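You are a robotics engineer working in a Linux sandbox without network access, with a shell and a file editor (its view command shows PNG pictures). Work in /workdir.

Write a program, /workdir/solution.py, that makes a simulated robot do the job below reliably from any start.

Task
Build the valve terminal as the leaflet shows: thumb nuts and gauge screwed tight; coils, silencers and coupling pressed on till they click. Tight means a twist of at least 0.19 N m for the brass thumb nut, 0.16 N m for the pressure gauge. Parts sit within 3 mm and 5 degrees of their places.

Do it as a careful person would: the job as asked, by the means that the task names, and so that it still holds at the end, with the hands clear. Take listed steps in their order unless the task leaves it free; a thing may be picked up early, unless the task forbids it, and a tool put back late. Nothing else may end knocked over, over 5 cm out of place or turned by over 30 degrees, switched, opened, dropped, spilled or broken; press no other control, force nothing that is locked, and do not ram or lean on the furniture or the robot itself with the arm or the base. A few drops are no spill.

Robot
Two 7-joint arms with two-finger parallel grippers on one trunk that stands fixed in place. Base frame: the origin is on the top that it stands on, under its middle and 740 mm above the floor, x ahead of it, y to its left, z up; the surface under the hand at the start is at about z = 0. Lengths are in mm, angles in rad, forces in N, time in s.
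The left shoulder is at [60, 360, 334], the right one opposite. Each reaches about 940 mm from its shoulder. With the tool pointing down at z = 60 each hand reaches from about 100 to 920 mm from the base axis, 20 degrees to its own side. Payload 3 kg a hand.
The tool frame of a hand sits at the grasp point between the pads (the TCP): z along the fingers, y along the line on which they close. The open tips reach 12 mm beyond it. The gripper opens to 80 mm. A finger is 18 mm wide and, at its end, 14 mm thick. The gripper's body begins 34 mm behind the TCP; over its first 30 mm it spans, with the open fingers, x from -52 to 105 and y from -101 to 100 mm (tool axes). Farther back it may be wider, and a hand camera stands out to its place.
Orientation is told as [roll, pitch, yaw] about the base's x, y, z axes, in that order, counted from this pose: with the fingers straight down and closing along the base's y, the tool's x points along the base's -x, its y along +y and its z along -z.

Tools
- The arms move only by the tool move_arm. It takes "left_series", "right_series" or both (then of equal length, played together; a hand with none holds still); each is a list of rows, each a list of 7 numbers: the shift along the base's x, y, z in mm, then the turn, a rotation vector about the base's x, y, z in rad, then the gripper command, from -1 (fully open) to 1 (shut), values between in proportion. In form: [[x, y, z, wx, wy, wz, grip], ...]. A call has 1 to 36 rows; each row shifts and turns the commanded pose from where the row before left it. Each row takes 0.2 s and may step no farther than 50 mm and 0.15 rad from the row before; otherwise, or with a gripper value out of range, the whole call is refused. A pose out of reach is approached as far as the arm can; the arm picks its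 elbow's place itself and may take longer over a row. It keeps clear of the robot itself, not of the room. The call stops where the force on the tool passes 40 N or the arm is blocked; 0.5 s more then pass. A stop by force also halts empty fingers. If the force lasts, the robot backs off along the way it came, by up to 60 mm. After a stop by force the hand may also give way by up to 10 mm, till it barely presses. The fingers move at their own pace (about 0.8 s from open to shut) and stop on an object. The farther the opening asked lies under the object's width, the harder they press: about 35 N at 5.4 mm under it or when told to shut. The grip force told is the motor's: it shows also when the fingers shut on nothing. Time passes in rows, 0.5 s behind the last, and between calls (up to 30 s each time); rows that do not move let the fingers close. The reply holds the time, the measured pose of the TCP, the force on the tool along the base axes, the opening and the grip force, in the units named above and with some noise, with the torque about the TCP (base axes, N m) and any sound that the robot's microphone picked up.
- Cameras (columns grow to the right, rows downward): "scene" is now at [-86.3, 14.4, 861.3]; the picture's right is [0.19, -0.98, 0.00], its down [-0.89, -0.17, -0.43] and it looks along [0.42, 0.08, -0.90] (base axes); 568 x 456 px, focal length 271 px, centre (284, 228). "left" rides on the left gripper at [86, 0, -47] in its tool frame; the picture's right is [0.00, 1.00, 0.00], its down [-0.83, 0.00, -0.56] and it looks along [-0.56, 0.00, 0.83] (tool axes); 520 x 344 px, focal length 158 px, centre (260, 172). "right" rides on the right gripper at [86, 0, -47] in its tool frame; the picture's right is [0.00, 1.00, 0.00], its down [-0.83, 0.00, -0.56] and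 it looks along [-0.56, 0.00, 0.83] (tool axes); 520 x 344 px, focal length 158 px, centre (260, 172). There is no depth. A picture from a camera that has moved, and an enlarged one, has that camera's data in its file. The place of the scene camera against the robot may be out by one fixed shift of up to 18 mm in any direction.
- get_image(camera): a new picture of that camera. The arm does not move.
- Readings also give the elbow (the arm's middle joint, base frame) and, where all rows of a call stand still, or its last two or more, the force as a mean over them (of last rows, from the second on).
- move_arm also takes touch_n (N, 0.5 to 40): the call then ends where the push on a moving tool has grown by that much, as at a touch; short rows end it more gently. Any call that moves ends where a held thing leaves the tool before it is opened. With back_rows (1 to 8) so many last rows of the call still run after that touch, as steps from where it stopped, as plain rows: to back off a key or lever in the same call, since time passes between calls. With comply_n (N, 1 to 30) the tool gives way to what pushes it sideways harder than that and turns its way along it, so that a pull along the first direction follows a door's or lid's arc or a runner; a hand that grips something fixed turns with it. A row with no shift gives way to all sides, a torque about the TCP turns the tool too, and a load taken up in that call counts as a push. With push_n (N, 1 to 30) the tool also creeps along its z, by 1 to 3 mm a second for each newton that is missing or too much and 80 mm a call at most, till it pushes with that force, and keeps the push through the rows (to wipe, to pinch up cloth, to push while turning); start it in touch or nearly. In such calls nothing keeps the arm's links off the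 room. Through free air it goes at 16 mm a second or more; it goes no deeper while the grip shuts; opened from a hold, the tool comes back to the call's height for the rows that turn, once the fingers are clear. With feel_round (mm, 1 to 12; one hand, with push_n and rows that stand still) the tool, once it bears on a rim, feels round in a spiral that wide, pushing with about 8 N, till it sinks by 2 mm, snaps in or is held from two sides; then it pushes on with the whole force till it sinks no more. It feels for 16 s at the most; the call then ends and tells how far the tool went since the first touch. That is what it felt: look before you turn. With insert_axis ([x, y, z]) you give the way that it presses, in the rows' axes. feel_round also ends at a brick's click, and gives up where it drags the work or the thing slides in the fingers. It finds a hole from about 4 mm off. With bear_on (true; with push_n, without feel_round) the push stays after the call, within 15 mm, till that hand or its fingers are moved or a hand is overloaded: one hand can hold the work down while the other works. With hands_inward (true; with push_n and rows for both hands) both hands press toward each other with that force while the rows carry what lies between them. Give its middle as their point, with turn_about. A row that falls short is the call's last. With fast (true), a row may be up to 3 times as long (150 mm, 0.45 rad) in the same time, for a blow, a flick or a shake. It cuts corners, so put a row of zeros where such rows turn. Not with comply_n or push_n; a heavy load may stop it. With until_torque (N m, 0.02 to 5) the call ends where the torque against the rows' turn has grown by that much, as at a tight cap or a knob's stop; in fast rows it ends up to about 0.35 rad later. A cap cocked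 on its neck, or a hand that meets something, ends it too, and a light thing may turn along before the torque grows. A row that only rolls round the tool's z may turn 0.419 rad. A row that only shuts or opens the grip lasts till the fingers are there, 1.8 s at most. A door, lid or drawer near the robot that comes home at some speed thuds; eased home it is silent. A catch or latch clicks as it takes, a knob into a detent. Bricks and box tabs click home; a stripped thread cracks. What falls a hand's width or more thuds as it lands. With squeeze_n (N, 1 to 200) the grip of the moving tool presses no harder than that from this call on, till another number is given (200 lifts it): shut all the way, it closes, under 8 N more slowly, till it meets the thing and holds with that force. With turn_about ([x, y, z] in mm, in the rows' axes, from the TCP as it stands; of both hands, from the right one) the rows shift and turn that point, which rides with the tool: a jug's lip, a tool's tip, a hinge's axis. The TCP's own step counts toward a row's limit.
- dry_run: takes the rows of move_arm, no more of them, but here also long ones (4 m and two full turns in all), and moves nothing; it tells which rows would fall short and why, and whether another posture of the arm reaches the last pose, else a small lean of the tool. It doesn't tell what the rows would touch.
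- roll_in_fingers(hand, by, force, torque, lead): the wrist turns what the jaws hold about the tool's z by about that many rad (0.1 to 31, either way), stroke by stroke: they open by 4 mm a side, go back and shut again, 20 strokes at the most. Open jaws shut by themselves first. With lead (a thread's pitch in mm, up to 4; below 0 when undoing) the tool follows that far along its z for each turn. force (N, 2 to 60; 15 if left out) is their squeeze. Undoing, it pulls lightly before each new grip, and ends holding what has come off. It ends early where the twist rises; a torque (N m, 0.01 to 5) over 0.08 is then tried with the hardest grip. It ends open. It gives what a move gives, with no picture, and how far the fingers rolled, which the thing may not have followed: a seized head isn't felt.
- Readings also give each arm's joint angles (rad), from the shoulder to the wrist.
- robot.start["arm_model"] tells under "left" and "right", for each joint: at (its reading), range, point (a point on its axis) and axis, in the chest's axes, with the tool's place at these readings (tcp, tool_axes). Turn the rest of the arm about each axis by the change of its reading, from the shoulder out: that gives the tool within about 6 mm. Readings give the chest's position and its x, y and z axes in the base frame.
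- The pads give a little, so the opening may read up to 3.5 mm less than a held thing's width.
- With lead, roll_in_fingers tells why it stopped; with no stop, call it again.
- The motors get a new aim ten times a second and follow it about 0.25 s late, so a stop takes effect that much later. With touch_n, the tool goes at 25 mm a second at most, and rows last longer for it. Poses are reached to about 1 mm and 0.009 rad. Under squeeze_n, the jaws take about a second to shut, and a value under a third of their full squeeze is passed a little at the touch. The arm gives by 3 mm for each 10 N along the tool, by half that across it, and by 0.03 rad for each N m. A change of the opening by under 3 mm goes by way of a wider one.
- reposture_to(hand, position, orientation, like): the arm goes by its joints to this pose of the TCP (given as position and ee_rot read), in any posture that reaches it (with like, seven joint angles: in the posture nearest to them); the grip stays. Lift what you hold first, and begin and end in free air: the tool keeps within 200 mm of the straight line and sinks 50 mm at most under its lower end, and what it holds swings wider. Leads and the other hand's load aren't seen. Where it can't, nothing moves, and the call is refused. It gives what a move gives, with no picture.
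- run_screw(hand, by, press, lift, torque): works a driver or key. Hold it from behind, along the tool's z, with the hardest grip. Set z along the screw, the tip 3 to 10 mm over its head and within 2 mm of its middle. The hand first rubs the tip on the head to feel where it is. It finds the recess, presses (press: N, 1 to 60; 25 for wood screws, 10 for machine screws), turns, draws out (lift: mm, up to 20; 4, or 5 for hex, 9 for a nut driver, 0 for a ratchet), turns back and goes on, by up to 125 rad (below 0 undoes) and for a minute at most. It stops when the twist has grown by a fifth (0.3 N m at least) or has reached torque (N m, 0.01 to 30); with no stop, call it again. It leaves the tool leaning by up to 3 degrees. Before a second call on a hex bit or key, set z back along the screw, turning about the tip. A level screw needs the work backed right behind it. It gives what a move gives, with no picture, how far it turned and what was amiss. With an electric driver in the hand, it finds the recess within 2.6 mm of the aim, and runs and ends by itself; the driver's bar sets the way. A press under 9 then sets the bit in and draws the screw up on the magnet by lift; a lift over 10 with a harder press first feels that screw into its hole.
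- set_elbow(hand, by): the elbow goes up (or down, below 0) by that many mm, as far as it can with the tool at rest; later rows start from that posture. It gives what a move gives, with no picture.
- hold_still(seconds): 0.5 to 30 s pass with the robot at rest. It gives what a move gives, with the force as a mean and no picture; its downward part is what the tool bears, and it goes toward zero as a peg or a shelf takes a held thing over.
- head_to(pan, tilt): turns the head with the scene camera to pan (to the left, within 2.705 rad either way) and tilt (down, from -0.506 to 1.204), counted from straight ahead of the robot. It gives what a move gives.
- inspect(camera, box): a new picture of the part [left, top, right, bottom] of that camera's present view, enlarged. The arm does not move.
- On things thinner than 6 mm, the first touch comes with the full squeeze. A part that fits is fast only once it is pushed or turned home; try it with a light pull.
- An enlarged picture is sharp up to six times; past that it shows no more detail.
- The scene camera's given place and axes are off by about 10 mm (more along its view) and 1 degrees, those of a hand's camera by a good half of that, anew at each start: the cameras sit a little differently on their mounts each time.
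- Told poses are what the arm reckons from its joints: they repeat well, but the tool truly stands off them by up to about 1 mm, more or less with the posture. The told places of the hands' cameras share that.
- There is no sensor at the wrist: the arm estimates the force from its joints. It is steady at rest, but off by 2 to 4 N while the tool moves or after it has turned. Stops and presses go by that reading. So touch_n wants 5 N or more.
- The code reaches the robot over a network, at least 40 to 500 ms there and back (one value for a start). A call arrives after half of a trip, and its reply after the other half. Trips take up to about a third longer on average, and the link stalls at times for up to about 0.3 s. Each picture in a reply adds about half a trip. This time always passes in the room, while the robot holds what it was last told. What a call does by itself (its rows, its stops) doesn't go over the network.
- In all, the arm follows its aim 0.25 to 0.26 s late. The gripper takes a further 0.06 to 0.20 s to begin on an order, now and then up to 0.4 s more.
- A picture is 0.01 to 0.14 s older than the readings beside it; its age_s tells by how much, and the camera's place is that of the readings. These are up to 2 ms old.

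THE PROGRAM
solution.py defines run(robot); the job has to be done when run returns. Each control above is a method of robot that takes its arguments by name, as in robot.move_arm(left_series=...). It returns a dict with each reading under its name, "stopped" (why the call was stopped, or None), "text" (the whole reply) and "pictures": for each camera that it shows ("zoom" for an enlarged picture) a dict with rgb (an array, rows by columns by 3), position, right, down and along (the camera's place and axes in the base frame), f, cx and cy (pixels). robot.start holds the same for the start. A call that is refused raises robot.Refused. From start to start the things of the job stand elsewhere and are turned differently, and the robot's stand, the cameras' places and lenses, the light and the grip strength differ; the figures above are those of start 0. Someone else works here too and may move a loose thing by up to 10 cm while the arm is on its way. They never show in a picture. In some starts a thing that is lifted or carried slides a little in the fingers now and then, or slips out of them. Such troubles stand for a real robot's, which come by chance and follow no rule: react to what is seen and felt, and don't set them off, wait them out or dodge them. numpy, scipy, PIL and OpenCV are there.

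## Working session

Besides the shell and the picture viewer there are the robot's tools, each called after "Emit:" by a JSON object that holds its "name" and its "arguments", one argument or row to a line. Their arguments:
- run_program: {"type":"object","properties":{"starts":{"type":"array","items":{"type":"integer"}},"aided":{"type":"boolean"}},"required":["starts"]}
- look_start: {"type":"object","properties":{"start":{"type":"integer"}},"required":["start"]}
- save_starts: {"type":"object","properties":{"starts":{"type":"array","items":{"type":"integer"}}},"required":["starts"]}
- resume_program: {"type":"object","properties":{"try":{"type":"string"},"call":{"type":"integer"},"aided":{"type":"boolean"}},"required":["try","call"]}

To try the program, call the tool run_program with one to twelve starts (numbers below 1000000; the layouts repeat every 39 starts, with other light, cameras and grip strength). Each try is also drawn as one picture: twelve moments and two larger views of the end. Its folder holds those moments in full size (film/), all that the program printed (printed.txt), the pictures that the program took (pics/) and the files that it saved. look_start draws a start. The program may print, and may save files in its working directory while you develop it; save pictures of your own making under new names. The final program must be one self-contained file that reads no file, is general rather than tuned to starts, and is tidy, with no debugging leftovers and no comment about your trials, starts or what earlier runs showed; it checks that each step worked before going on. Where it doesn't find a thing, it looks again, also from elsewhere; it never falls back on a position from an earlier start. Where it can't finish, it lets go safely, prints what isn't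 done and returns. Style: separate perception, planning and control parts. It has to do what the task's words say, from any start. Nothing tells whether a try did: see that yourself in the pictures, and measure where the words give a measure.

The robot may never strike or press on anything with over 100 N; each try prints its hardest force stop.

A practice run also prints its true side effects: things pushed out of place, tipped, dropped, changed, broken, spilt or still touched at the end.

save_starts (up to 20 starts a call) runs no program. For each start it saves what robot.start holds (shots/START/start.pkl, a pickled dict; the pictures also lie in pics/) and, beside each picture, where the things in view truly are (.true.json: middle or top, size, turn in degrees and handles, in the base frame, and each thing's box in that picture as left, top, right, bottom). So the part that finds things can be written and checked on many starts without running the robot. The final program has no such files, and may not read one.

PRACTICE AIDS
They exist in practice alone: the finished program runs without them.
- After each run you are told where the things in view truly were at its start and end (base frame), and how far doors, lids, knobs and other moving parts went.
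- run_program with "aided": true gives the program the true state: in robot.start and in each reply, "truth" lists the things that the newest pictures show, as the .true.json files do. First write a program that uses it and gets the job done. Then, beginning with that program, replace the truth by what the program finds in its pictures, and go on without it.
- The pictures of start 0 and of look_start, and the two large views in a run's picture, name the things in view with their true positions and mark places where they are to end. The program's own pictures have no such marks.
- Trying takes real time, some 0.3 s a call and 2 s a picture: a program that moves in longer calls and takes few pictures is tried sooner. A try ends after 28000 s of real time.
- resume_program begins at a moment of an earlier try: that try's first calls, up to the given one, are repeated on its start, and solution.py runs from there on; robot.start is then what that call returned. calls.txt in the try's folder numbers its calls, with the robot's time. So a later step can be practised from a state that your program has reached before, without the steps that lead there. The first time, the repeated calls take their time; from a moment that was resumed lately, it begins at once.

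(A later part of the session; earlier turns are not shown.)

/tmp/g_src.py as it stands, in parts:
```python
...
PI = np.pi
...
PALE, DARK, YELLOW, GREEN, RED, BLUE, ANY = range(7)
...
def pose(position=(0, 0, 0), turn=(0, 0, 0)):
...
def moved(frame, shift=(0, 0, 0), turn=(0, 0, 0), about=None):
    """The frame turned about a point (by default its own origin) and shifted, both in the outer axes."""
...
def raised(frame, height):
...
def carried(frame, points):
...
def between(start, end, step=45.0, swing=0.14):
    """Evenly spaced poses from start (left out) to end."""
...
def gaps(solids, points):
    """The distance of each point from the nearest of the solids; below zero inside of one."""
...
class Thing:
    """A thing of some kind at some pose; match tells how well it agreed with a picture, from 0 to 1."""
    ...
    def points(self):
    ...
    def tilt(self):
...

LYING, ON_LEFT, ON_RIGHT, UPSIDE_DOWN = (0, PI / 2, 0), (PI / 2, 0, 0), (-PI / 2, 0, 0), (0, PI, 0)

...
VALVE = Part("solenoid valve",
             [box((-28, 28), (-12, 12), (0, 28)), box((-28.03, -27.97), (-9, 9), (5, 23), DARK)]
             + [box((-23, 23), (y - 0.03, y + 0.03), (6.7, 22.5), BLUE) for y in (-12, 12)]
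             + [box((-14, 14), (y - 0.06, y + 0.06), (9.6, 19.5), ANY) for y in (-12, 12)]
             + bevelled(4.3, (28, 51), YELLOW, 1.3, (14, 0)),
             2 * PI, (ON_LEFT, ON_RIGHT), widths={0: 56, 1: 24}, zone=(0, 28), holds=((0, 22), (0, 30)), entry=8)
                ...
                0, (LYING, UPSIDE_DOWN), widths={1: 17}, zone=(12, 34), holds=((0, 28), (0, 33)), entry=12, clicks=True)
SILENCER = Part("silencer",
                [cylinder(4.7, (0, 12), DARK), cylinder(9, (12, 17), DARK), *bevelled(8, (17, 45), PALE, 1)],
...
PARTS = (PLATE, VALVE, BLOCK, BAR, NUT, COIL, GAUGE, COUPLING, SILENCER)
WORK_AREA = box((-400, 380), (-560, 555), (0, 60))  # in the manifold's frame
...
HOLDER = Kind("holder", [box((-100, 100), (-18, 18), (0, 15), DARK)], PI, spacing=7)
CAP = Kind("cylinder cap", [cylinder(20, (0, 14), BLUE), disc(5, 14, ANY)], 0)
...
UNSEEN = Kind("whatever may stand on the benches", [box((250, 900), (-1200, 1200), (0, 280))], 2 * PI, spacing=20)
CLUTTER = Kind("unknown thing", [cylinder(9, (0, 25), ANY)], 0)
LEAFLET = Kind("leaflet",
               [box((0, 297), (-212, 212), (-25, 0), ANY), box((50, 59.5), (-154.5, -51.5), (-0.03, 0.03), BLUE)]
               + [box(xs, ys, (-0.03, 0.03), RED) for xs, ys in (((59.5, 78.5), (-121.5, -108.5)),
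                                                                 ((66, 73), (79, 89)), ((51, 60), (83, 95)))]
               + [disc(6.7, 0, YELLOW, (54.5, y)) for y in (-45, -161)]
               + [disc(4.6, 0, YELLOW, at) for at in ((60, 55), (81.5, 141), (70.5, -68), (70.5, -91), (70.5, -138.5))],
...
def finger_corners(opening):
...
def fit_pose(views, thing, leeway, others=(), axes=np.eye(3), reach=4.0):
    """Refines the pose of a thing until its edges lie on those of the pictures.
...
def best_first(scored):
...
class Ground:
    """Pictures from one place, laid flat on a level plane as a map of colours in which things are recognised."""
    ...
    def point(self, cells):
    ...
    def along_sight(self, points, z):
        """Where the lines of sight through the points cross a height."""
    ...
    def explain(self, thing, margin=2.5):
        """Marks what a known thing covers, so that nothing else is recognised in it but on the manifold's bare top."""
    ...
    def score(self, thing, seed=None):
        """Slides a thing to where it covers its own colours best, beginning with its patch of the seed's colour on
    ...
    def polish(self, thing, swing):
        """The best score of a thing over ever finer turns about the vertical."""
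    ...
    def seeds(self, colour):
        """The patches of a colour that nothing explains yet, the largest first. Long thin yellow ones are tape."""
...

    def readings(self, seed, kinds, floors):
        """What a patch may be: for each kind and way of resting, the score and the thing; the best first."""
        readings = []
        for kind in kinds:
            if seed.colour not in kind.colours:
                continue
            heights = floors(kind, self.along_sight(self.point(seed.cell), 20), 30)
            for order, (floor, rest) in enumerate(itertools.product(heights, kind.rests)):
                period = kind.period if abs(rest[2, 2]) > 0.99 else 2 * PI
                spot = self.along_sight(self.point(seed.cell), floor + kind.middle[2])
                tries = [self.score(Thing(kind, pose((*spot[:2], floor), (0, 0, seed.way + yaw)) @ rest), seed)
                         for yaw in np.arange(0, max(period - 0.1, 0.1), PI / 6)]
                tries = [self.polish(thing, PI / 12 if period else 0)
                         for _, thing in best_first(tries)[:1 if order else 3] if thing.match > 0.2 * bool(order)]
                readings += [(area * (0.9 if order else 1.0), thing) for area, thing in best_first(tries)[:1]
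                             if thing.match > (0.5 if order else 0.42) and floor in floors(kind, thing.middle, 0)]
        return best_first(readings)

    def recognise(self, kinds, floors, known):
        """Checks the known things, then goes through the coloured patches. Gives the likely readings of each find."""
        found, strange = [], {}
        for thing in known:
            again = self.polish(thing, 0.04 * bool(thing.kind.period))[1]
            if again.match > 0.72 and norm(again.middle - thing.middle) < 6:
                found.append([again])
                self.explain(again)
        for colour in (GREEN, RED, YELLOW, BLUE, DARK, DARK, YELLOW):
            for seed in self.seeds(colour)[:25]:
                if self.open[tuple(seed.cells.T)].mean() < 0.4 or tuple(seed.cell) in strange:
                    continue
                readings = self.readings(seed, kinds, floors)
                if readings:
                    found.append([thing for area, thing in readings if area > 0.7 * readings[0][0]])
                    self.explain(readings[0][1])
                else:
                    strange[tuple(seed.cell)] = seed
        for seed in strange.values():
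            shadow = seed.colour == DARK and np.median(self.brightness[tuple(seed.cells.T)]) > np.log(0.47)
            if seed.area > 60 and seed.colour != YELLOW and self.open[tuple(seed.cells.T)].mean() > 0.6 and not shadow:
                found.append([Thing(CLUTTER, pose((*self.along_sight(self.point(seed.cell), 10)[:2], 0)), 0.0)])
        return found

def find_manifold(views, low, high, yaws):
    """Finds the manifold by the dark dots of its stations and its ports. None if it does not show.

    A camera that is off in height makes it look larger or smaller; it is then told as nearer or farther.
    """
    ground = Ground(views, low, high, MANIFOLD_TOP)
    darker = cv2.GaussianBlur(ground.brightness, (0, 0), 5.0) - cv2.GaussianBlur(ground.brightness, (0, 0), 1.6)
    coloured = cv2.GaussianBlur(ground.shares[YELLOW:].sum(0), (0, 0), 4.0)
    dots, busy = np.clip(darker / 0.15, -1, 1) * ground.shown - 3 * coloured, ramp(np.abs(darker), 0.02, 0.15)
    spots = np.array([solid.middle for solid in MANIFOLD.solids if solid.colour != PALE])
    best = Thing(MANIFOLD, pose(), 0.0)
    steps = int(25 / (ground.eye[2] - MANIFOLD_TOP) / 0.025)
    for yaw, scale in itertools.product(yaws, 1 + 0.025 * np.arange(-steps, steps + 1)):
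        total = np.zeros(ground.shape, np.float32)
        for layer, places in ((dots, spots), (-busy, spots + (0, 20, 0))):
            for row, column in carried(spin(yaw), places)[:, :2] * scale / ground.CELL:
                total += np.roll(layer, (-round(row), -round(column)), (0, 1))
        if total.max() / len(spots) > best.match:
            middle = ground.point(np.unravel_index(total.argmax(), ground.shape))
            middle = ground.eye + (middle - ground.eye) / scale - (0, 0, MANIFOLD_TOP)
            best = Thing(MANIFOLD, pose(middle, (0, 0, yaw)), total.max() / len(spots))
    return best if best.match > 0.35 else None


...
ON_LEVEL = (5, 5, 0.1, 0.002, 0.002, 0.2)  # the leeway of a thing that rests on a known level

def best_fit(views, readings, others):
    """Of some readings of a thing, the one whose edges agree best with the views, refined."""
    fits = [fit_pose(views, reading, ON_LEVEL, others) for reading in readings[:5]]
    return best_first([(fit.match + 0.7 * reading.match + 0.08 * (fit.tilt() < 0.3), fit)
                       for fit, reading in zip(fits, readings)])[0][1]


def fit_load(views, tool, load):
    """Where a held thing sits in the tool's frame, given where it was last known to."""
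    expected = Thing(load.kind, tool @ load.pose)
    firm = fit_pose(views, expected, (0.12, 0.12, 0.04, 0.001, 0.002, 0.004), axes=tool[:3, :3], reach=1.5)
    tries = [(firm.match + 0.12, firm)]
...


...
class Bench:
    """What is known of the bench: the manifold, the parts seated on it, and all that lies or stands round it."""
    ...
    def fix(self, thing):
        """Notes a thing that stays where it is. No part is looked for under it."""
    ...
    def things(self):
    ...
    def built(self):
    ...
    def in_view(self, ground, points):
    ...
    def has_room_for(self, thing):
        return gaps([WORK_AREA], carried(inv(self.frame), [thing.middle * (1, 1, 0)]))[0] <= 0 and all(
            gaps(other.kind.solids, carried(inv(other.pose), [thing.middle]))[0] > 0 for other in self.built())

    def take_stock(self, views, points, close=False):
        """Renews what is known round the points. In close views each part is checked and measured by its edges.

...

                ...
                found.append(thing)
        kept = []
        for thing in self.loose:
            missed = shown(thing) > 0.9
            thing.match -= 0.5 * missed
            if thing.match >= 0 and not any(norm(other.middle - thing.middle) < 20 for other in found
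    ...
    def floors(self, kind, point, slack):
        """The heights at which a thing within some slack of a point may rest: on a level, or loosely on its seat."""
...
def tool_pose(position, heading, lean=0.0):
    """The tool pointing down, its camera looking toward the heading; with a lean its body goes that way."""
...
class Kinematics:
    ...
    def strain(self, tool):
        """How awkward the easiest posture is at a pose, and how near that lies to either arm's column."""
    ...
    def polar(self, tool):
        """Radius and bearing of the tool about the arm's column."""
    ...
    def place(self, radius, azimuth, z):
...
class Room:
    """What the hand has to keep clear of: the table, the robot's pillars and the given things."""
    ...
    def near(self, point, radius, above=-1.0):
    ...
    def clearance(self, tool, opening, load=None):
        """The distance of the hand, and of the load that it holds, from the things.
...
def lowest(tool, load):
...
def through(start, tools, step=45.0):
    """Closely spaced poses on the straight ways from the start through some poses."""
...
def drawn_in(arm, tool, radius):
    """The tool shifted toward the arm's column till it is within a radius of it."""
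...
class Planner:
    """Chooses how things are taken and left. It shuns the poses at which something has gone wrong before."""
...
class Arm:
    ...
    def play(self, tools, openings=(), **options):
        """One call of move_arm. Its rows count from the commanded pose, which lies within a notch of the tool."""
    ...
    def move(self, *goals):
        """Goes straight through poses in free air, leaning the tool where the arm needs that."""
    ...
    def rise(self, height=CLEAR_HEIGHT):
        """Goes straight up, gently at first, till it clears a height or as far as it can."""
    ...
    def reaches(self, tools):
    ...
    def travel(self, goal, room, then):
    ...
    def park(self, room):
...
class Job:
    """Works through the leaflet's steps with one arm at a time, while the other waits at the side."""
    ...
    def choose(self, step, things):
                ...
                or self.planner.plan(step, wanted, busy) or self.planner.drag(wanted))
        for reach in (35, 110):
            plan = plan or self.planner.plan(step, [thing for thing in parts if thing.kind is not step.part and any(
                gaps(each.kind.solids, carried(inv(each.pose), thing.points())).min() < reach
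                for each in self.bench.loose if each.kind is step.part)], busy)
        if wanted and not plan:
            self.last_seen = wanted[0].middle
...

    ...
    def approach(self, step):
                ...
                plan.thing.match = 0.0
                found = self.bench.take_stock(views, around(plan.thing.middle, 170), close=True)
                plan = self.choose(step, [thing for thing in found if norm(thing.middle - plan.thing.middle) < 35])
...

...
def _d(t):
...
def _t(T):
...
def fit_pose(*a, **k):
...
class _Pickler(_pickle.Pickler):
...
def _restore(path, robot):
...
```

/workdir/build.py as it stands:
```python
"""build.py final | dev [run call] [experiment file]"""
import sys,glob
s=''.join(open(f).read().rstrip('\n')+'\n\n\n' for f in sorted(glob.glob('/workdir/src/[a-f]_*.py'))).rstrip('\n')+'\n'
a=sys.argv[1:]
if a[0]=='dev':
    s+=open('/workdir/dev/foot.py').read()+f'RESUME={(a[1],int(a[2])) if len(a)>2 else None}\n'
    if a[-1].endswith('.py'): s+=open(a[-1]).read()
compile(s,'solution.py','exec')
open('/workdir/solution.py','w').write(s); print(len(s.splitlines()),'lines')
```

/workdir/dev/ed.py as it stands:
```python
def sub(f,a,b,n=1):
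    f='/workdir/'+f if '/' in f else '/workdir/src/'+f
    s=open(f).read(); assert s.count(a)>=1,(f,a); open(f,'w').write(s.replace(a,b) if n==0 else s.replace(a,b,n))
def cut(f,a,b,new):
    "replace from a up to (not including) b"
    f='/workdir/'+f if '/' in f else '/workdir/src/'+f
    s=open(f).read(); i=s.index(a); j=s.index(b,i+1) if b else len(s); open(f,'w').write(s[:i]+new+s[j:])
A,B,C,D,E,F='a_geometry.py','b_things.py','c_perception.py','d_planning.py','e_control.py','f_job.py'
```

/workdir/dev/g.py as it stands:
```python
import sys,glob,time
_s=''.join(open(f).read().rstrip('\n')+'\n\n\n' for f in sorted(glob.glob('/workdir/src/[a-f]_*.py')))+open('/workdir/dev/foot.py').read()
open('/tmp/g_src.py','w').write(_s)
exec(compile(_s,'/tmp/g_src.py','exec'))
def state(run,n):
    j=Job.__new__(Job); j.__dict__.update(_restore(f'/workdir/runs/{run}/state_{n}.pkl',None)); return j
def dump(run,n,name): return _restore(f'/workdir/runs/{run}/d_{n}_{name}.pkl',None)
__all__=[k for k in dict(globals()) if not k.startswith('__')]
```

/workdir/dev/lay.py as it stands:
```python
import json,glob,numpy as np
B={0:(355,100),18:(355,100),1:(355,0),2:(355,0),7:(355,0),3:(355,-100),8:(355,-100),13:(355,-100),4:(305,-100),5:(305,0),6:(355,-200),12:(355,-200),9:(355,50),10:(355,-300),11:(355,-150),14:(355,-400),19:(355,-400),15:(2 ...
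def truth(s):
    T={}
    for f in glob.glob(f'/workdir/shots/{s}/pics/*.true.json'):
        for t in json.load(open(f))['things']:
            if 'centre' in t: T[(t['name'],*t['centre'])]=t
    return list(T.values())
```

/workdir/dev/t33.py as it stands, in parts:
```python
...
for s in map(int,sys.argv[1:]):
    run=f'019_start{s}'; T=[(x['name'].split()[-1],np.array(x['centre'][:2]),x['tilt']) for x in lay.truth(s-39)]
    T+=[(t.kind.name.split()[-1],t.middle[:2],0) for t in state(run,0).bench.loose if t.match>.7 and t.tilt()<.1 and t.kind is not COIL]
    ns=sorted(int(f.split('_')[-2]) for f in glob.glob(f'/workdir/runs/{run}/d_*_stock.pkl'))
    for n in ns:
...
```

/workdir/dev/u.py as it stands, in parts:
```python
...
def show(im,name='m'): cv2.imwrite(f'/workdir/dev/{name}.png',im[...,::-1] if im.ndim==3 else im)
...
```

```bash
cd /workdir/dev && export OMP_NUM_THREADS=1 OPENBLAS_NUM_THREADS=1 && cat > e1.py <<'E'
from ed import *
cut(C,'    def readings(self','def find_manifold','''    def readings(self, seed, kinds, floors):
        """What a patch may be, the likeliest first. The usual way of resting is favoured, and always among them."""
        scored, usual = [], {}
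        for kind in (kind for kind in kinds if seed.colour in kind.colours):
            heights = floors(kind, self.along_sight(self.point(seed.cell), 20), 30)
            for order, (floor, rest) in enumerate(itertools.product(heights, kind.rests)):
                period = kind.period if abs(rest[2, 2]) > 0.99 else 2 * PI
                spot = self.along_sight(self.point(seed.cell), floor + kind.middle[2])
                tries = [self.score(Thing(kind, pose((*spot[:2], floor), (0, 0, seed.way + yaw)) @ rest), seed)
                         for yaw in np.arange(0, max(period - 0.1, 0.1), PI / 6)]
                tries = [self.polish(thing, PI / 12 if period else 0)
                         for _, thing in best_first(tries)[:1 if order else 3] if thing.match > 0.2 * bool(order)]
                for area, thing in best_first(tries)[:1]:
                    if order:
                        area, thing.match = 0.9 * area, 0.82 * thing.match
                    else:
                        usual[kind] = thing
                    if thing.match > 0.42 and floor in floors(kind, thing.middle, 0):
                        scored.append((area, thing))
        likely = [thing for area, thing in best_first(scored)[:5] if area > 0.7 * best_first(scored)[0][0]]
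        return list(dict.fromkeys(likely + [usual.get(thing.kind, thing) for thing in likely]))

    def recognise(self, kinds, floors, judge):
        """The things that the coloured patches show. The judge tells which reading of a patch is right, if any."""
        found, strange = [], {}
        for colour in (GREEN, RED, YELLOW, BLUE, DARK, DARK, YELLOW):
            for seed in self.seeds(colour)[:25]:
                if self.open[tuple(seed.cells.T)].mean() < 0.4 or tuple(seed.cell) in strange:
                    continue
                readings = self.readings(seed, kinds, floors)
                thing = readings and judge(readings)
                if thing:
                    found.append(thing)
                    self.explain(thing)
                else:
                    strange[tuple(seed.cell)] = seed
        for seed in strange.values():
            shadow = seed.colour == DARK and np.median(self.brightness[tuple(seed.cells.T)]) > np.log(0.47)
            if seed.area > 60 and seed.colour != YELLOW and self.open[tuple(seed.cells.T)].mean() > 0.6 and not shadow:
                found.append(Thing(CLUTTER, pose((*self.along_sight(self.point(seed.cell), 10)[:2], 0)), 0.0))
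        return found


''')
cut(C,'def best_fit','def fit_load','''def best_fit(views, readings, others, least):
    """Of some readings of a thing, the one whose edges agree best with the views, refined. None if none does well."""
    fits = [fit_pose(views, reading, ON_LEVEL, others) for reading in readings]
    best = best_first([(fit.match + 0.6 * reading.match, fit) for fit, reading in zip(fits, readings)])[0][1]
    return best if best.match > least else None


''')
cut(C,'    def take_stock','        kept = []','''    def take_stock(self, views, points):
        """Renews what is known round the points: first checks the known parts, then looks for others.

        Gives the things that were found there. One that was clearly seen before is kept in mind if it is missed once.
        """
        ground = Ground(views, points.min(0), points.max(0))
        foreign = [thing for thing in self.loose if thing.kind not in PARTS and thing.match > 0.7]
        for thing in self.built() + foreign:
            ground.explain(thing, 8 if thing.kind is LEAFLET else 3.5)

        def shown(thing):
            return self.in_view(ground, thing.points()[::5]).mean()

        def judge(readings):
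            return best_fit(views, readings, self.built(), 0.5) if readings[0].kind in PARTS else readings[0]

        found = []
        for thing in sorted(self.loose, key=lambda thing: -thing.match):
            if thing.kind in PARTS and shown(thing) > 0.6:
                again = ground.polish(thing, 0.06 * bool(thing.kind.period))[1]
                if again.match > 0.15 and norm(again.middle - thing.middle) < 10:
                    again = best_fit(views, [again, Thing(thing.kind, thing.pose, again.match)], self.built(), 0.65)
                    if again:
                        found.append(again)
                        ground.explain(again)
        found += [thing for thing in ground.recognise((*PARTS, HOLDER, CAP), self.floors, judge)
                  if shown(thing) > 0.6 and self.has_room_for(thing)]
''')
sub(C,'missed = shown(thing) > 0.9\n','missed = thing not in foreign and shown(thing) > 0.9\n')
sub(F,', close=True)',')')
E
python e1.py; cat > t37.py <<'E'
# replay all stocks sequentially
from g import *
import lay,glob,pickle,io,contextlib
for s in map(int,sys.argv[1:]):
    run=f'019_start{s}'; T=[(x['name'].split()[-1],np.array(x['centre'][:2]),x['tilt']) for x in lay.truth(s-39) if any(x['name'].split()[-1]==p.name.split()[-1] for p in PARTS)]
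    T+=[(t.kind.name.split()[-1],t.middle[:2],0) for t in state(run,0).bench.loose if t.match>.59 and t.tilt()<.1 and t.kind in PARTS]
    T+={47:[('silencer',np.array([232,-151]),0)],40:[('silencer',np.array([302,-275]),0)],50:[('nut',np.array([233,-552]),0)],48:[('valve',np.array([174,41]),0)]}.get(s,[])
    ns=sorted(int(f.split('_')[-2]) for f in glob.glob(f'/workdir/runs/{run}/d_*_stock.pkl'))
    ok=lambda t:any(k==t.kind.name.split()[-1] and norm(p-t.middle[:2])<10 and abs(np.degrees(t.tilt())-tl)<20 for k,p,tl in T)
    b=None; last=None; cpu=0
    for n in ns:
        b0,views,pts=dump(run,n,'stock')[:3]
        if not b: b=Bench(b0.frames); b.fix(b0.fixed[1])
        t0=time.process_time()
        with contextlib.redirect_stdout(io.StringIO()): b.take_stock(views,pts)
        cpu=max(cpu,time.process_time()-t0)
        r=('BAD',[_d(t) for t in b.loose if t.kind not in (CAP,HOLDER) and not ok(t)],'MISS',sorted({(k,*(p/10).round()) for k,p,_ in T if not any(k==t.kind.name.split()[-1] and norm(p-t.middle[:2])<10 for t in b.loose)}),sum(t.kind in PARTS for t in b.loose))
        r=str(r).replace('np.float64','').replace("'",'')
        if r!=last: print(s,n,r)
        last=r
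    print(s,f'cpu {cpu:.1f}')
    with open(f'/tmp/bench_{s-39}.pkl','wb') as f: _Pickler(f).dump(b)
E
(python t37.py 39 40 41 43 44 45 46 47 48 >/tmp/o1 & python t37.py 49 50 51 >/tmp/o2; wait); cat /tmp/o1 /tmp/o2 | cut -c1-260
```

```text
39 74 (BAD, [], MISS, [], 18)
39 cpu 8.3
40 72 (BAD, [], MISS, [], 18)
40 cpu 8.9
41 76 (BAD, [], MISS, [], 18)
41 86 (BAD, [coil(448.2,222.5,12.3 y137.0 t90.0 m0.50), thing(190.4,-64.3,0.0 y0.0 t0.0 m0.00)], MISS, [], 18)
41 cpu 13.0
43 77 (BAD, [], MISS, [], 18)
43 cpu 8.8
44 78 (BAD, [], MISS, [], 17)
44 89 (BAD, [thing(437.6,-206.4,0.0 y0.0 t0.0 m0.00)], MISS, [], 17)
44 cpu 11.3
45 73 (BAD, [], MISS, [(valve, (10.0), (-5.0))], 17)
45 120 (BAD, [], MISS, [], 18)
45 cpu 6.9
46 71 (BAD, [], MISS, [], 18)
46 cpu 8.0
47 74 (BAD, [], MISS, [], 17)
47 109 (BAD, [thing(461.7,-287.3,0.0 y0.0 t0.0 m0.00), thing(458.2,-168.5,0.0 y0.0 t0.0 m0.00), thing(431.7,-99.5,0.0 y0.0 t0.0 m0.00)], MISS, [], 17)
47 115 (BAD, [thing(461.7,-287.3,0.0 y0.0 t0.0 m0.00), thing(431.7,-99.5,0.0 y0.0 t0.0 m0.00)], MISS, [], 17)
47 121 (BAD, [thing(233.3,-68.9,0.0 y0.0 t0.0 m0.00)], MISS, [], 17)
47 cpu 7.2
48 72 (BAD, [thing(291.2,559.2,0.0 y0.0 t0.0 m0.00)], MISS, [(coil, (24.0), (50.0)), (valve, (17.0), (4.0))], 17)
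48 113 (BAD, [thing(352.6,-144.6,0.0 y0.0 t0.0 m0.00), thing(291.2,559.2,0.0 y0.0 t0.0 m0.00)], MISS, [(coil, (24.0), (50.0)), (valve, (17.0), (4.0))], 17)
48 119 (BAD, [thing(291.2,559.2,0.0 y0.0 t0.0 m0.00)], MISS, [(coil, (24.0), (50.0)), (valve, (17.0), (4.0))], 17)
48 149 (BAD, [thing(458.4,405.6,0.0 y0.0 t0.0 m0.00), thing(291.2,559.2,0.0 y0.0 t0.0 m0.00)], MISS, [(coil, (24.0), (50.0)), (valve, (17.0), (4.0))], 17)
48 176 (BAD, [thing(458.4,405.6,0.0 y0.0 t0.0 m0.00)], MISS, [(valve, (17.0), (4.0))], 18)
48 cpu 8.2
49 74 (BAD, [], MISS, [(bar, (14.0), (-57.0)), (gauge, (23.0), (-65.0))], 16)
49 120 (BAD, [], MISS, [], 18)
49 cpu 7.0
50 71 (BAD, [], MISS, [(nut, (23.0), (-55.0))], 17)
50 82 (BAD, [coil(258.2,-61.3,26.3 y-99.0 t180.0 m0.61)], MISS, [(nut, (23.0), (-55.0))], 18)
50 94 (BAD, [thing(242.6,-62.4,0.0 y0.0 t0.0 m0.00), coil(258.2,-61.3,26.3 y-99.0 t180.0 m0.61)], MISS, [(nut, (23.0), (-55.0))], 18)
50 106 (BAD, [thing(291.9,36.8,0.0 y0.0 t0.0 m0.00), coil(258.2,-61.3,26.3 y-99.0 t180.0 m0.61)], MISS, [(nut, (23.0), (-55.0))], 18)
50 124 (BAD, [thing(239.6,-42.1,0.0 y0.0 t0.0 m0.00), thing(291.9,36.8,0.0 y0.0 t0.0 m0.00), coil(258.2,-61.3,26.3 y-99.0 t180.0 m0.61)], MISS, [(nut, (23.0), (-55.0))], 18)
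50 140 (BAD, [thing(239.6,-42.1,0.0 y0.0 t0.0 m0.00), thing(291.9,36.8,0.0 y0.0 t0.0 m0.00), coil(258.2,-61.3,26.3 y-99.0 t180.0 m0.61)], MISS, [], 19)
50 156 (BAD, [coil(258.2,-61.3,26.3 y-99.0 t180.0 m0.61)], MISS, [], 19)
50 cpu 6.9
51 74 (BAD, [], MISS, [(coupling, (34.0), (-67.0)), (nut, (6.0), (-49.0)), (silencer, (24.0), (-14.0))], 15)
51 85 (BAD, [], MISS, [(coupling, (34.0), (-67.0)), (nut, (6.0), (-49.0))], 16)
51 137 (BAD, [], MISS, [], 18)
51 cpu 6.1
```

```bash
cd /workdir/dev && export OMP_NUM_THREADS=1 OPENBLAS_NUM_THREADS=1 && cat > e1.py <<'E'
from ed import *
sub(C,'''                for area, thing in best_first(tries)[:1]:
                    if order:
                        area, thing.match = 0.9 * area, 0.82 * thing.match
                    else:
                        usual[kind] = thing
''','''                for area, thing in best_first(tries)[:3 if kind is VALVE else 1]:
                    usual.setdefault(kind, thing)
                    if order:
                        area, thing.match = 0.9 * area, 0.82 * thing.match
''')
sub(C,'best_first(scored)[:5]','best_first(scored)[:6]')
sub(C,'''        kept = []
''','''        shading = self.built() + [thing for thing in found + self.loose if thing.kind is not CLUTTER]
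        found, kept = [thing for thing in found if thing.kind is not CLUTTER or distance(thing.middle, shading) > 16], []
''')
sub(C,'''        return gaps([WORK_AREA], carried(inv(self.frame), [thing.middle * (1, 1, 0)]))[0] <= 0 and all(
            gaps(other.kind.solids, carried(inv(other.pose), [thing.middle]))[0] > 0 for other in self.built())
''','''        inside = gaps([WORK_AREA], carried(inv(self.frame), [thing.middle * (1, 1, 0)]))[0] <= 0
        return inside and distance(thing.middle, self.built()) > 0
''')
sub(B,'''LYING, ON_LEFT''','''def distance(points, things):
    """The least distance between some points and some things."""
    return min((gaps(thing.kind.solids, carried(inv(thing.pose), np.atleast_2d(points))).min() for thing in things),
               default=np.inf)


LYING, ON_LEFT''')
sub(F,'''        for reach in (35, 110):
            plan = plan or self.planner.plan(step, [thing for thing in parts if thing.kind is not step.part and any(
                gaps(each.kind.solids, carried(inv(each.pose), thing.points())).min() < reach
                for each in self.bench.loose if each.kind is step.part)], busy)
''','''        hemmed_in = [thing for thing in self.bench.loose if thing.kind is step.part]
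        for reach in (35, 110):
            plan = plan or self.planner.plan(step, [thing for thing in parts if thing.kind is not step.part
                                                    and distance(thing.points(), hemmed_in) < reach], busy)
''')
E
python e1.py; (python t37.py 39 40 41 43 44 45 46 47 48 >/tmp/o1 & python t37.py 49 50 51 >/tmp/o2; wait); cat /tmp/o1 /tmp/o2 | grep -v "BAD, \[\]" | grep -v cpu | cut -c1-160
cat > t38.py <<'E'
from g import *
for n,c in ((4,(42,-241)),(5,(175,-377)),(12,(55,-487))):
    b=_restore(f'/tmp/bench_{n}.pkl',None); P=Planner(b); t=min(b.loose,key=lambda t:norm(t.middle[:2]-c)); print(n,_d(t),[_d(o) for o in b.loose if 0<norm(o.middle-t.middle)<150])
    room=P.room(t).near(t.middle,320); K=P.arms['right']
    for lean in (.88,.98,1.05,1.12,1.2):
      for back in (3,6,9):
        res=[]
        for h in np.arange(48)*PI/24:
            tool=tool_pose(carried(t.pose,(0,0,10)),h,lean); tool=moved(tool,-back*tool[:3,2])
            tip=carried(tool,finger_corners(34.5))[:,2].min(); body=carried(tool,Room.HAND_POINTS)[:,2].min()
            lift=max(1.2-tip,3-body,0); tool=raised(tool,lift)
            if room.clearance(tool,34.5)>1: res.append((round(min(k.strain(tool) for k in P.arms.values()),1),round(np.degrees(h))))
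        print(lean,back,f'tip {tip+lift:.1f} tcp {tool[2,3]:.1f}',sorted(res)[:4],len(res))
E
python t38.py | sed 's/np.float64//g'
```

```text
41 86 (BAD, [coil(448.2,222.5,12.3 y137.0 t90.0 m0.50)], MISS, [], 18)
48 72 (BAD, [thing(291.2,559.2,0.0 y0.0 t0.0 m0.00)], MISS, [(coil, (24.0), (50.0)), (valve, (17.0), (4.0))], 17)
50 82 (BAD, [coil(258.2,-61.3,26.3 y-99.0 t180.0 m0.61)], MISS, [(nut, (23.0), (-55.0))], 18)
50 140 (BAD, [coil(258.2,-61.3,26.3 y-99.0 t180.0 m0.61)], MISS, [], 19)
4 nut(43.7,-242.6,0.0 y115.9 t0.0 m0.96) ['coupling(157.3,-273.1,0.0 y138.0 t0.0 m0.84)']
0.88 3 tip 1.2 tcp 15.8 [] 0
0.88 6 tip 1.2 tcp 15.8 [] 0
0.88 9 tip 1.2 tcp 15.8 [] 0
0.98 3 tip 7.0 tcp 21.1 [] 0
0.98 6 tip 7.0 tcp 21.1 [] 0
0.98 9 tip 7.0 tcp 21.1 [] 0
1.05 3 tip 11.9 tcp 25.7 [] 0
1.05 6 tip 11.9 tcp 25.7 [] 0
1.05 9 tip 11.9 tcp 25.7 [((2.8), 75)] 1
1.12 3 tip 16.9 tcp 30.2 [((2.8), 68), ((2.8), 75), ((2.8), 128)] 3
1.12 6 tip 16.9 tcp 30.2 [((2.7), 75), ((2.8), 60), ((2.8), 68), ((2.8), 128)] 6
1.12 9 tip 16.9 tcp 30.2 [((2.7), 75), ((2.8), 60), ((2.8), 68), ((2.8), 128)] 6
1.2 3 tip 22.4 tcp 35.2 [((2.7), 68), ((2.7), 75), ((2.8), 60), ((2.8), 128)] 6
1.2 6 tip 22.4 tcp 35.2 [((2.6), 75), ((2.7), 60), ((2.7), 68), ((2.7), 128)] 6
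1.2 9 tip 22.4 tcp 35.2 [((2.6), 75), ((2.7), 60), ((2.7), 68), ((2.7), 128)] 6
5 nut(175.3,-379.6,0.0 y117.8 t0.0 m1.00) ['holder(219.3,-271.0,0.0 y90.0 t0.0 m0.99)']
0.88 3 tip 1.2 tcp 15.8 [] 0
0.88 6 tip 1.2 tcp 15.8 [] 0
0.88 9 tip 1.2 tcp 15.8 [] 0
0.98 3 tip 7.0 tcp 21.1 [] 0
0.98 6 tip 7.0 tcp 21.1 [] 0
0.98 9 tip 7.0 tcp 21.1 [] 0
1.05 3 tip 11.9 tcp 25.7 [] 0
1.05 6 tip 11.9 tcp 25.7 [((2.7), 0), ((2.7), 338), ((2.7), 345), ((2.7), 352)] 4
1.05 9 tip 11.9 tcp 25.7 [((2.7), 0), ((2.7), 7), ((2.7), 338), ((2.7), 345)] 6
1.12 3 tip 16.9 tcp 30.2 [((2.6), 345), ((2.7), 330), ((2.7), 338), ((2.8), 322)] 4
1.12 6 tip 16.9 tcp 30.2 [((2.6), 345), ((2.6), 352), ((2.7), 330), ((2.7), 338)] 6
1.12 9 tip 16.9 tcp 30.2 [((2.6), 0), ((2.6), 7), ((2.6), 338), ((2.6), 345)] 9
1.2 3 tip 22.4 tcp 35.2 [((2.5), 345), ((2.6), 330), ((2.6), 338), ((2.7), 315)] 6
1.2 6 tip 22.4 tcp 35.2 [((2.5), 345), ((2.5), 352), ((2.6), 330), ((2.6), 338)] 7
1.2 9 tip 22.4 tcp 35.2 [((2.5), 0), ((2.5), 338), ((2.5), 345), ((2.5), 352)] 8
12 nut(55.0,-487.2,0.0 y105.6 t0.0 m0.91) []
0.88 3 tip 1.2 tcp 15.8 [] 0
0.88 6 tip 1.2 tcp 15.8 [] 0
0.88 9 tip 1.2 tcp 15.8 [] 0
0.98 3 tip 7.0 tcp 21.1 [((2.8), 262), ((2.8), 270), ((2.8), 278), ((2.9), 255)] 4
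0.98 6 tip 7.0 tcp 21.1 [((2.8), 255), ((2.8), 262), ((2.8), 270), ((2.8), 278)] 7
0.98 9 tip 7.0 tcp 21.1 [((2.8), 255), ((2.8), 262), ((2.8), 270), ((2.8), 278)] 10
1.05 3 tip 11.9 tcp 25.7 [((2.7), 262), ((2.7), 270), ((2.7), 278), ((2.8), 248)] 12
1.05 6 tip 11.9 tcp 25.7 [((2.7), 262), ((2.7), 270), ((2.7), 278), ((2.8), 248)] 13
1.05 9 tip 11.9 tcp 25.7 [((2.7), 255), ((2.7), 262), ((2.7), 270), ((2.7), 278)] 13
1.12 3 tip 16.9 tcp 30.2 [((2.6), 262), ((2.6), 270), ((2.6), 278), ((2.7), 248)] 13
1.12 6 tip 16.9 tcp 30.2 [((2.6), 262), ((2.6), 270), ((2.6), 278), ((2.7), 248)] 13
1.12 9 tip 16.9 tcp 30.2 [((2.6), 262), ((2.6), 270), ((2.6), 278), ((2.7), 248)] 14
1.2 3 tip 22.4 tcp 35.2 [((2.5), 262), ((2.5), 270), ((2.6), 248), ((2.6), 255)] 13
1.2 6 tip 22.4 tcp 35.2 [((2.5), 262), ((2.5), 270), ((2.5), 278), ((2.6), 248)] 14
1.2 9 tip 22.4 tcp 35.2 [((2.5), 262), ((2.5), 270), ((2.5), 278), ((2.6), 248)] 14
```

```bash
cd /workdir && cat > dev/x5.py <<'E'
def experiment(robot):
    j=Job(robot); j.bench=b=_restore('/tmp/bench_4.pkl',None); j.planner=P=Planner(b); b.seen[:]=True
    for arm in j.arms.values():
        arm.rise(308); arm.move(drawn_in(arm.links,arm.aim,420)); arm.park(Room([Thing(UNSEEN, pose())]))
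    arm=j.arms['right']; room=P.room(); az=-1.2
    T=tool_pose(arm.links.place(200,az,160),az,1.0)
    arm.travel(T,room,[tool_pose(arm.links.place(130,az,30),az,1.0)])
    for lean in (0.9,1.0,1.05,1.1,1.25):
        arm.move(tool_pose(arm.links.place(200,az,55),az,lean))
        r=arm.play(between(arm.aim,tool_pose(arm.links.place(200,az,5),az,lean),2),touch_n=6)
        print('RES touch',lean,_t(arm.tool),r['stopped'],'model lowest',lowest(arm.tool,None).round(1),r['right_force'])
        z=arm.tool[2,3]+4
        arm.move(tool_pose(arm.links.place(150,az,z+10),az,lean))
        for dh in (0,.3):
            lo,hi=85,150
            for _ in range(7):
                m=(lo+hi)/2
                if arm.reaches(between(arm.aim,tool_pose(arm.links.place(m,az,z),az+dh,lean),10)): hi=m
                else: lo=m
            G=tool_pose(arm.links.place(hi,az,z),az+dh,lean)
            print('RES minr',lean,dh,hi,norm(carried(G,Room.HAND_POINTS)[:,:2]-(60,-360),axis=1).min().round(1))
        if lean in (1.0,1.1):
            r=arm.play(between(arm.aim,tool_pose(arm.links.place(hi-12,az,z),az,lean),5),touch_n=6)
            print('RES real',arm.links.polar(arm.tool),_t(arm.tool),r['stopped'])
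            arm.aim=arm.tool
E
python build.py dev dev/x5.py
```

```text
2217 lines
```

Emit:
{"name": "run_program", "arguments": {
  "starts": [43],
  "aided": true
}}

```text
start 43: the program ran to its end; ended at 64 s after 98 calls; force stops 0; side effects: none; picture: runs/020_start43/film.png
truly, at the start (base frame, mm): seal plate middle [235.0, 102.0, 12.0], turned -91.0 degrees; solenoid valve middle [497.0, 207.0, 26.0], turned 179.0 degrees; seal plate middle [229.0, 146.0, 12.0], turned -93.0 degrees; solenoid valve middle [337.0, 269.0, 26.0], turned -52.0 degrees; seal plate middle [225.0, 215.0, 12.0], turned -88.0 degrees; blanking block middle [318.0, 135.0, 14.0], turned -87.0 degrees; seal plate middle [230.0, 266.0, 12.0], turned -90.0 degrees; solenoid valve middle [390.0, 86.0, 26.0], turned -175.0 degrees; clamp bar middle [404.0, -295.0, 4.0], turned -94.0 degrees; brass thumb nut middle [42.0, -241.0, 8.0], turned -73.0 degrees; brass thumb nut middle [382.0, -120.0, 8.0], turned -122.0 degrees; valve coil middle [369.0, 3.0, 14.0], turned -121.0 degrees; valve coil middle [114.0, 62.0, 14.0], turned -169.0 degrees; valve coil middle [454.0, -200.0, 14.0], turned -163.0 degrees; pressure gauge middle [331.0, -299.0, 17.0], turned -59.0 degrees; silencer middle [192.0, 19.0, 23.0], turned 121.0 degrees
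truly, at the end (base frame, mm): seal plate middle [235.0, 102.0, 12.0], turned -91.0 degrees; solenoid valve middle [497.0, 207.0, 26.0], turned 179.0 degrees; seal plate middle [229.0, 146.0, 12.0], turned -93.0 degrees; solenoid valve middle [337.0, 269.0, 26.0], turned -52.0 degrees; seal plate middle [225.0, 215.0, 12.0], turned -88.0 degrees; blanking block middle [318.0, 135.0, 14.0], turned -87.0 degrees; seal plate middle [230.0, 266.0, 12.0], turned -90.0 degrees; solenoid valve middle [390.0, 86.0, 26.0], turned -175.0 degrees; clamp bar middle [404.0, -295.0, 4.0], turned -94.0 degrees; brass thumb nut middle [42.0, -241.0, 8.0], turned -73.0 degrees; brass thumb nut middle [382.0, -120.0, 8.0], turned -122.0 degrees; valve coil middle [369.0, 3.0, 14.0], turned -121.0 degrees; valve coil middle [114.0, 62.0, 14.0], turned -169.0 degrees; valve coil middle [454.0, -200.0, 14.0], turned -163.0 degrees; pressure gauge middle [331.0, -299.0, 17.0], turned -59.0 degrees; silencer middle [192.0, 19.0, 23.0], turned 121.0 degrees
```

```bash
cd /workdir && grep -E "^RES|Error" runs/020_start43/out.txt | cut -c1-200; grep "dry " runs/020_start43/out.txt | grep -v " ok" | head -2 | cut -c1-400
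```

```text
RES touch 0.9 [132.5,-547.5,14.6 h-69 l-52] stopped in row 22 (right hand): the force on the tool changed by as much as was asked; the commanded pose now lies on the row's line, as far along as the to
RES minr 0.9 0 111.9140625 84.7
RES minr 0.9 0.3 113.9453125 83.3
RES touch 1.0 [132.5,-545.6,19.1 h-69 l-57] stopped in row 20 (right hand): the force on the tool changed by as much as was asked; the commanded pose now lies on the row's line, as far along as the to
RES minr 1.0 0 100.234375 83.5
RES minr 1.0 0.3 102.7734375 82.5
RES real (np.float64(102.10117531155063), np.float64(-1.20102071275641)) [96.9,-455.2,25.0 h-69 l-57] None
RES touch 1.05 [132.7,-547.1,23.0 h-69 l-60] stopped in row 18 (right hand): the force on the tool changed by as much as was asked; the commanded pose now lies on the row's line, as far along as the t
RES minr 1.05 0 95.15625 83.7
RES minr 1.05 0.3 105.8203125 90.8
RES touch 1.1 [132.6,-545.9,25.8 h-69 l-63] stopped in row 17 (right hand): the force on the tool changed by as much as was asked; the commanded pose now lies on the row's line, as far along as the to
RES minr 1.1 0 98.7109375 92.6
RES minr 1.1 0.3 111.40625 101.6
RES real (np.float64(100.00444990099192), np.float64(-1.202545603451116)) [96.0,-453.3,30.2 h-69 l-63] None
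RES touch 1.25 [133.0,-546.9,34.7 h-69 l-71] stopped in row 12 (right hand): the force on the tool changed by as much as was asked; the commanded pose now lies on the row's line, as far along as the t
RES minr 1.25 0 99.21875 109.1
RES minr 1.25 0.3 111.40625 117.4
  #16 dry right hand would fall short: row 4, 5 (row 4: the arm would meet the robot's body; short by 4.0 mm and 0.0 rad; no clear posture reaches the last pose from here; it does with the tool turned by [0.122, 0.175, 0.14] rad about the base axes)
  #17 dry right hand would fall short: row 5 (row 5: the arm would meet the robot's body; short by 5.0 mm and 0.0 rad; no clear posture reaches the last pose from here; it does with the tool turned by [0.122, 0.175, 0.14] rad about the base axes)
```

```bash
cd /workdir && grep -E "^RES touch" runs/020_start43/out.txt | sed 's/stopped in.*model/model/'; cat > dev/x5.py <<'E'
def experiment(robot):
    j=Job(robot); j.bench=b=_restore('/tmp/bench_4.pkl',None); j.planner=P=Planner(b); b.seen[:]=True
    for arm in j.arms.values():
        arm.rise(308); arm.move(drawn_in(arm.links,arm.aim,420)); arm.park(Room([Thing(UNSEEN, pose())]))
    arm=j.arms['right']; room=P.room()
    for az in (-1.6,-.8,0,.8,1.3,1.7):
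        T=tool_pose(arm.links.place(240,az,160),az,0.7)
        arm.travel(T,room,[tool_pose(arm.links.place(130,az,30),az,0.9)])
        out=[]
        for lean,z in ((.45,16),(0.6,16),(.6,35),(.78,16),(.78,35),(.88,16),(.98,21)):
            lo,hi=85,213
            for _ in range(6):
                m=(lo+hi)/2
                if arm.reaches(through(arm.aim,[tool_pose(arm.links.place(m+10,az,z+60),az,max(lean,.7)),tool_pose(arm.links.place(m,az,z),az,lean)],20)): hi=m
                else: lo=m
            G=tool_pose(arm.links.place(hi,az,z),az,lean)
            out.append(f'{lean},{z}: {hi} {norm(carried(G,Room.HAND_POINTS)[:,:2]-(60,-360),axis=1).min():.0f} |')
        print('RES',az,*out)
E
python build.py dev dev/x5.py
```

```text
RES touch 0.9 [132.5,-547.5,14.6 h-69 l-52] model lowest -0.1 [-0.2, -1.2, 0.9]
RES touch 1.0 [132.5,-545.6,19.1 h-69 l-57] model lowest 0.0 [0.8, -1.4, 2.1]
RES touch 1.05 [132.7,-547.1,23.0 h-69 l-60] model lowest 0.1 [-0.5, -1.0, 1.2]
RES touch 1.1 [132.6,-545.9,25.8 h-69 l-63] model lowest -0.1 [0.6, -0.4, -0.9]
RES touch 1.25 [133.0,-546.9,34.7 h-69 l-71] model lowest -0.1 [0.9, -0.4, -0.2]
2210 lines
```

Emit:
{"name": "run_program", "arguments": {
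  "starts": [43],
  "aided": true
}}

```text
start 43: the program ran to its end; ended at 42 s after 229 calls; force stops 0; side effects: none; picture: runs/021_start43/film.png
truly, at the start (base frame, mm): seal plate middle [235.0, 102.0, 12.0], turned -91.0 degrees; solenoid valve middle [497.0, 207.0, 26.0], turned 179.0 degrees; seal plate middle [229.0, 146.0, 12.0], turned -93.0 degrees; solenoid valve middle [337.0, 269.0, 26.0], turned -52.0 degrees; seal plate middle [225.0, 215.0, 12.0], turned -88.0 degrees; blanking block middle [318.0, 135.0, 14.0], turned -87.0 degrees; seal plate middle [230.0, 266.0, 12.0], turned -90.0 degrees; solenoid valve middle [390.0, 86.0, 26.0], turned -175.0 degrees; clamp bar middle [404.0, -295.0, 4.0], turned -94.0 degrees; brass thumb nut middle [42.0, -241.0, 8.0], turned -73.0 degrees; brass thumb nut middle [382.0, -120.0, 8.0], turned -122.0 degrees; valve coil middle [369.0, 3.0, 14.0], turned -121.0 degrees; valve coil middle [114.0, 62.0, 14.0], turned -169.0 degrees; valve coil middle [454.0, -200.0, 14.0], turned -163.0 degrees; pressure gauge middle [331.0, -299.0, 17.0], turned -59.0 degrees; silencer middle [192.0, 19.0, 23.0], turned 121.0 degrees
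truly, at the end (base frame, mm): seal plate middle [235.0, 102.0, 12.0], turned -91.0 degrees; solenoid valve middle [497.0, 207.0, 26.0], turned 179.0 degrees; seal plate middle [229.0, 146.0, 12.0], turned -93.0 degrees; solenoid valve middle [337.0, 269.0, 26.0], turned -52.0 degrees; seal plate middle [225.0, 215.0, 12.0], turned -88.0 degrees; blanking block middle [318.0, 135.0, 14.0], turned -87.0 degrees; seal plate middle [230.0, 266.0, 12.0], turned -90.0 degrees; solenoid valve middle [390.0, 86.0, 26.0], turned -175.0 degrees; clamp bar middle [404.0, -295.0, 4.0], turned -94.0 degrees; brass thumb nut middle [42.0, -241.0, 8.0], turned -73.0 degrees; brass thumb nut middle [382.0, -120.0, 8.0], turned -122.0 degrees; valve coil middle [369.0, 3.0, 14.0], turned -121.0 degrees; valve coil middle [454.0, -200.0, 14.0], turned -163.0 degrees; pressure gauge middle [331.0, -299.0, 17.0], turned -59.0 degrees; silencer middle [274.0, -338.0, 23.0], turned -46.0 degrees; hose coupling middle [155.0, -272.0, 17.0], turned 171.0 degrees
Traceback (most recent call last):
  File "solution.py", line 2188, in run
    try: (globals().get('experiment') or _run)(robot)
         ~~~~~~~~~~~~~~~~~~~~~~~~~~~~~~~~~~~~~^^^^^^^
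  File "solution.py", line 2200, in experiment
    arm.travel(T,room,[tool_pose(arm.links.place(130,az,30),az,0.9)])
    ~~~~~~~~~~^^^^^^^^^^^^^^^^^^^^^^^^^^^^^^^^^^^^^^^^^^^^^^^^^^^^^^^
  File "solution.py", line 1683, in travel
    raise OutOfReach(f"the {self.side} arm finds no way to {goal[:3, 3].round()}")
<run_path>.OutOfReach: the right arm finds no way to [  29. -122.  160.]
```

```bash
cd /workdir && grep -E "^RES|Error" runs/021_start43/out.txt | cut -c1-200
```

```text
RES -1.6 0.45,16: 157.0 87 | 0.6,16: 141.0 84 | 0.6,35: 147.0 90 | 0.78,16: 123.0 84 | 0.78,35: 123.0 84 | 0.88,16: 113.0 84 | 0.98,21: 107.0 88 |
RES -0.8 0.45,16: 163.0 93 | 0.6,16: 147.0 90 | 0.6,35: 147.0 90 | 0.78,16: 129.0 90 | 0.78,35: 129.0 90 | 0.88,16: 119.0 90 | 0.98,21: 109.0 90 |
RES 0 0.45,16: 169.0 99 | 0.6,16: 153.0 96 | 0.6,35: 153.0 96 | 0.78,16: 135.0 96 | 0.78,35: 137.0 98 | 0.88,16: 125.0 96 | 0.98,21: 115.0 96 |
RES 0.8 0.45,16: 173.0 103 | 0.6,16: 157.0 100 | 0.6,35: 157.0 100 | 0.78,16: 139.0 100 | 0.78,35: 139.0 100 | 0.88,16: 129.0 100 | 0.98,21: 119.0 100 |
RES 1.3 0.45,16: 173.0 103 | 0.6,16: 155.0 98 | 0.6,35: 155.0 98 | 0.78,16: 139.0 100 | 0.78,35: 139.0 100 | 0.88,16: 129.0 100 | 0.98,21: 117.0 98 |
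```

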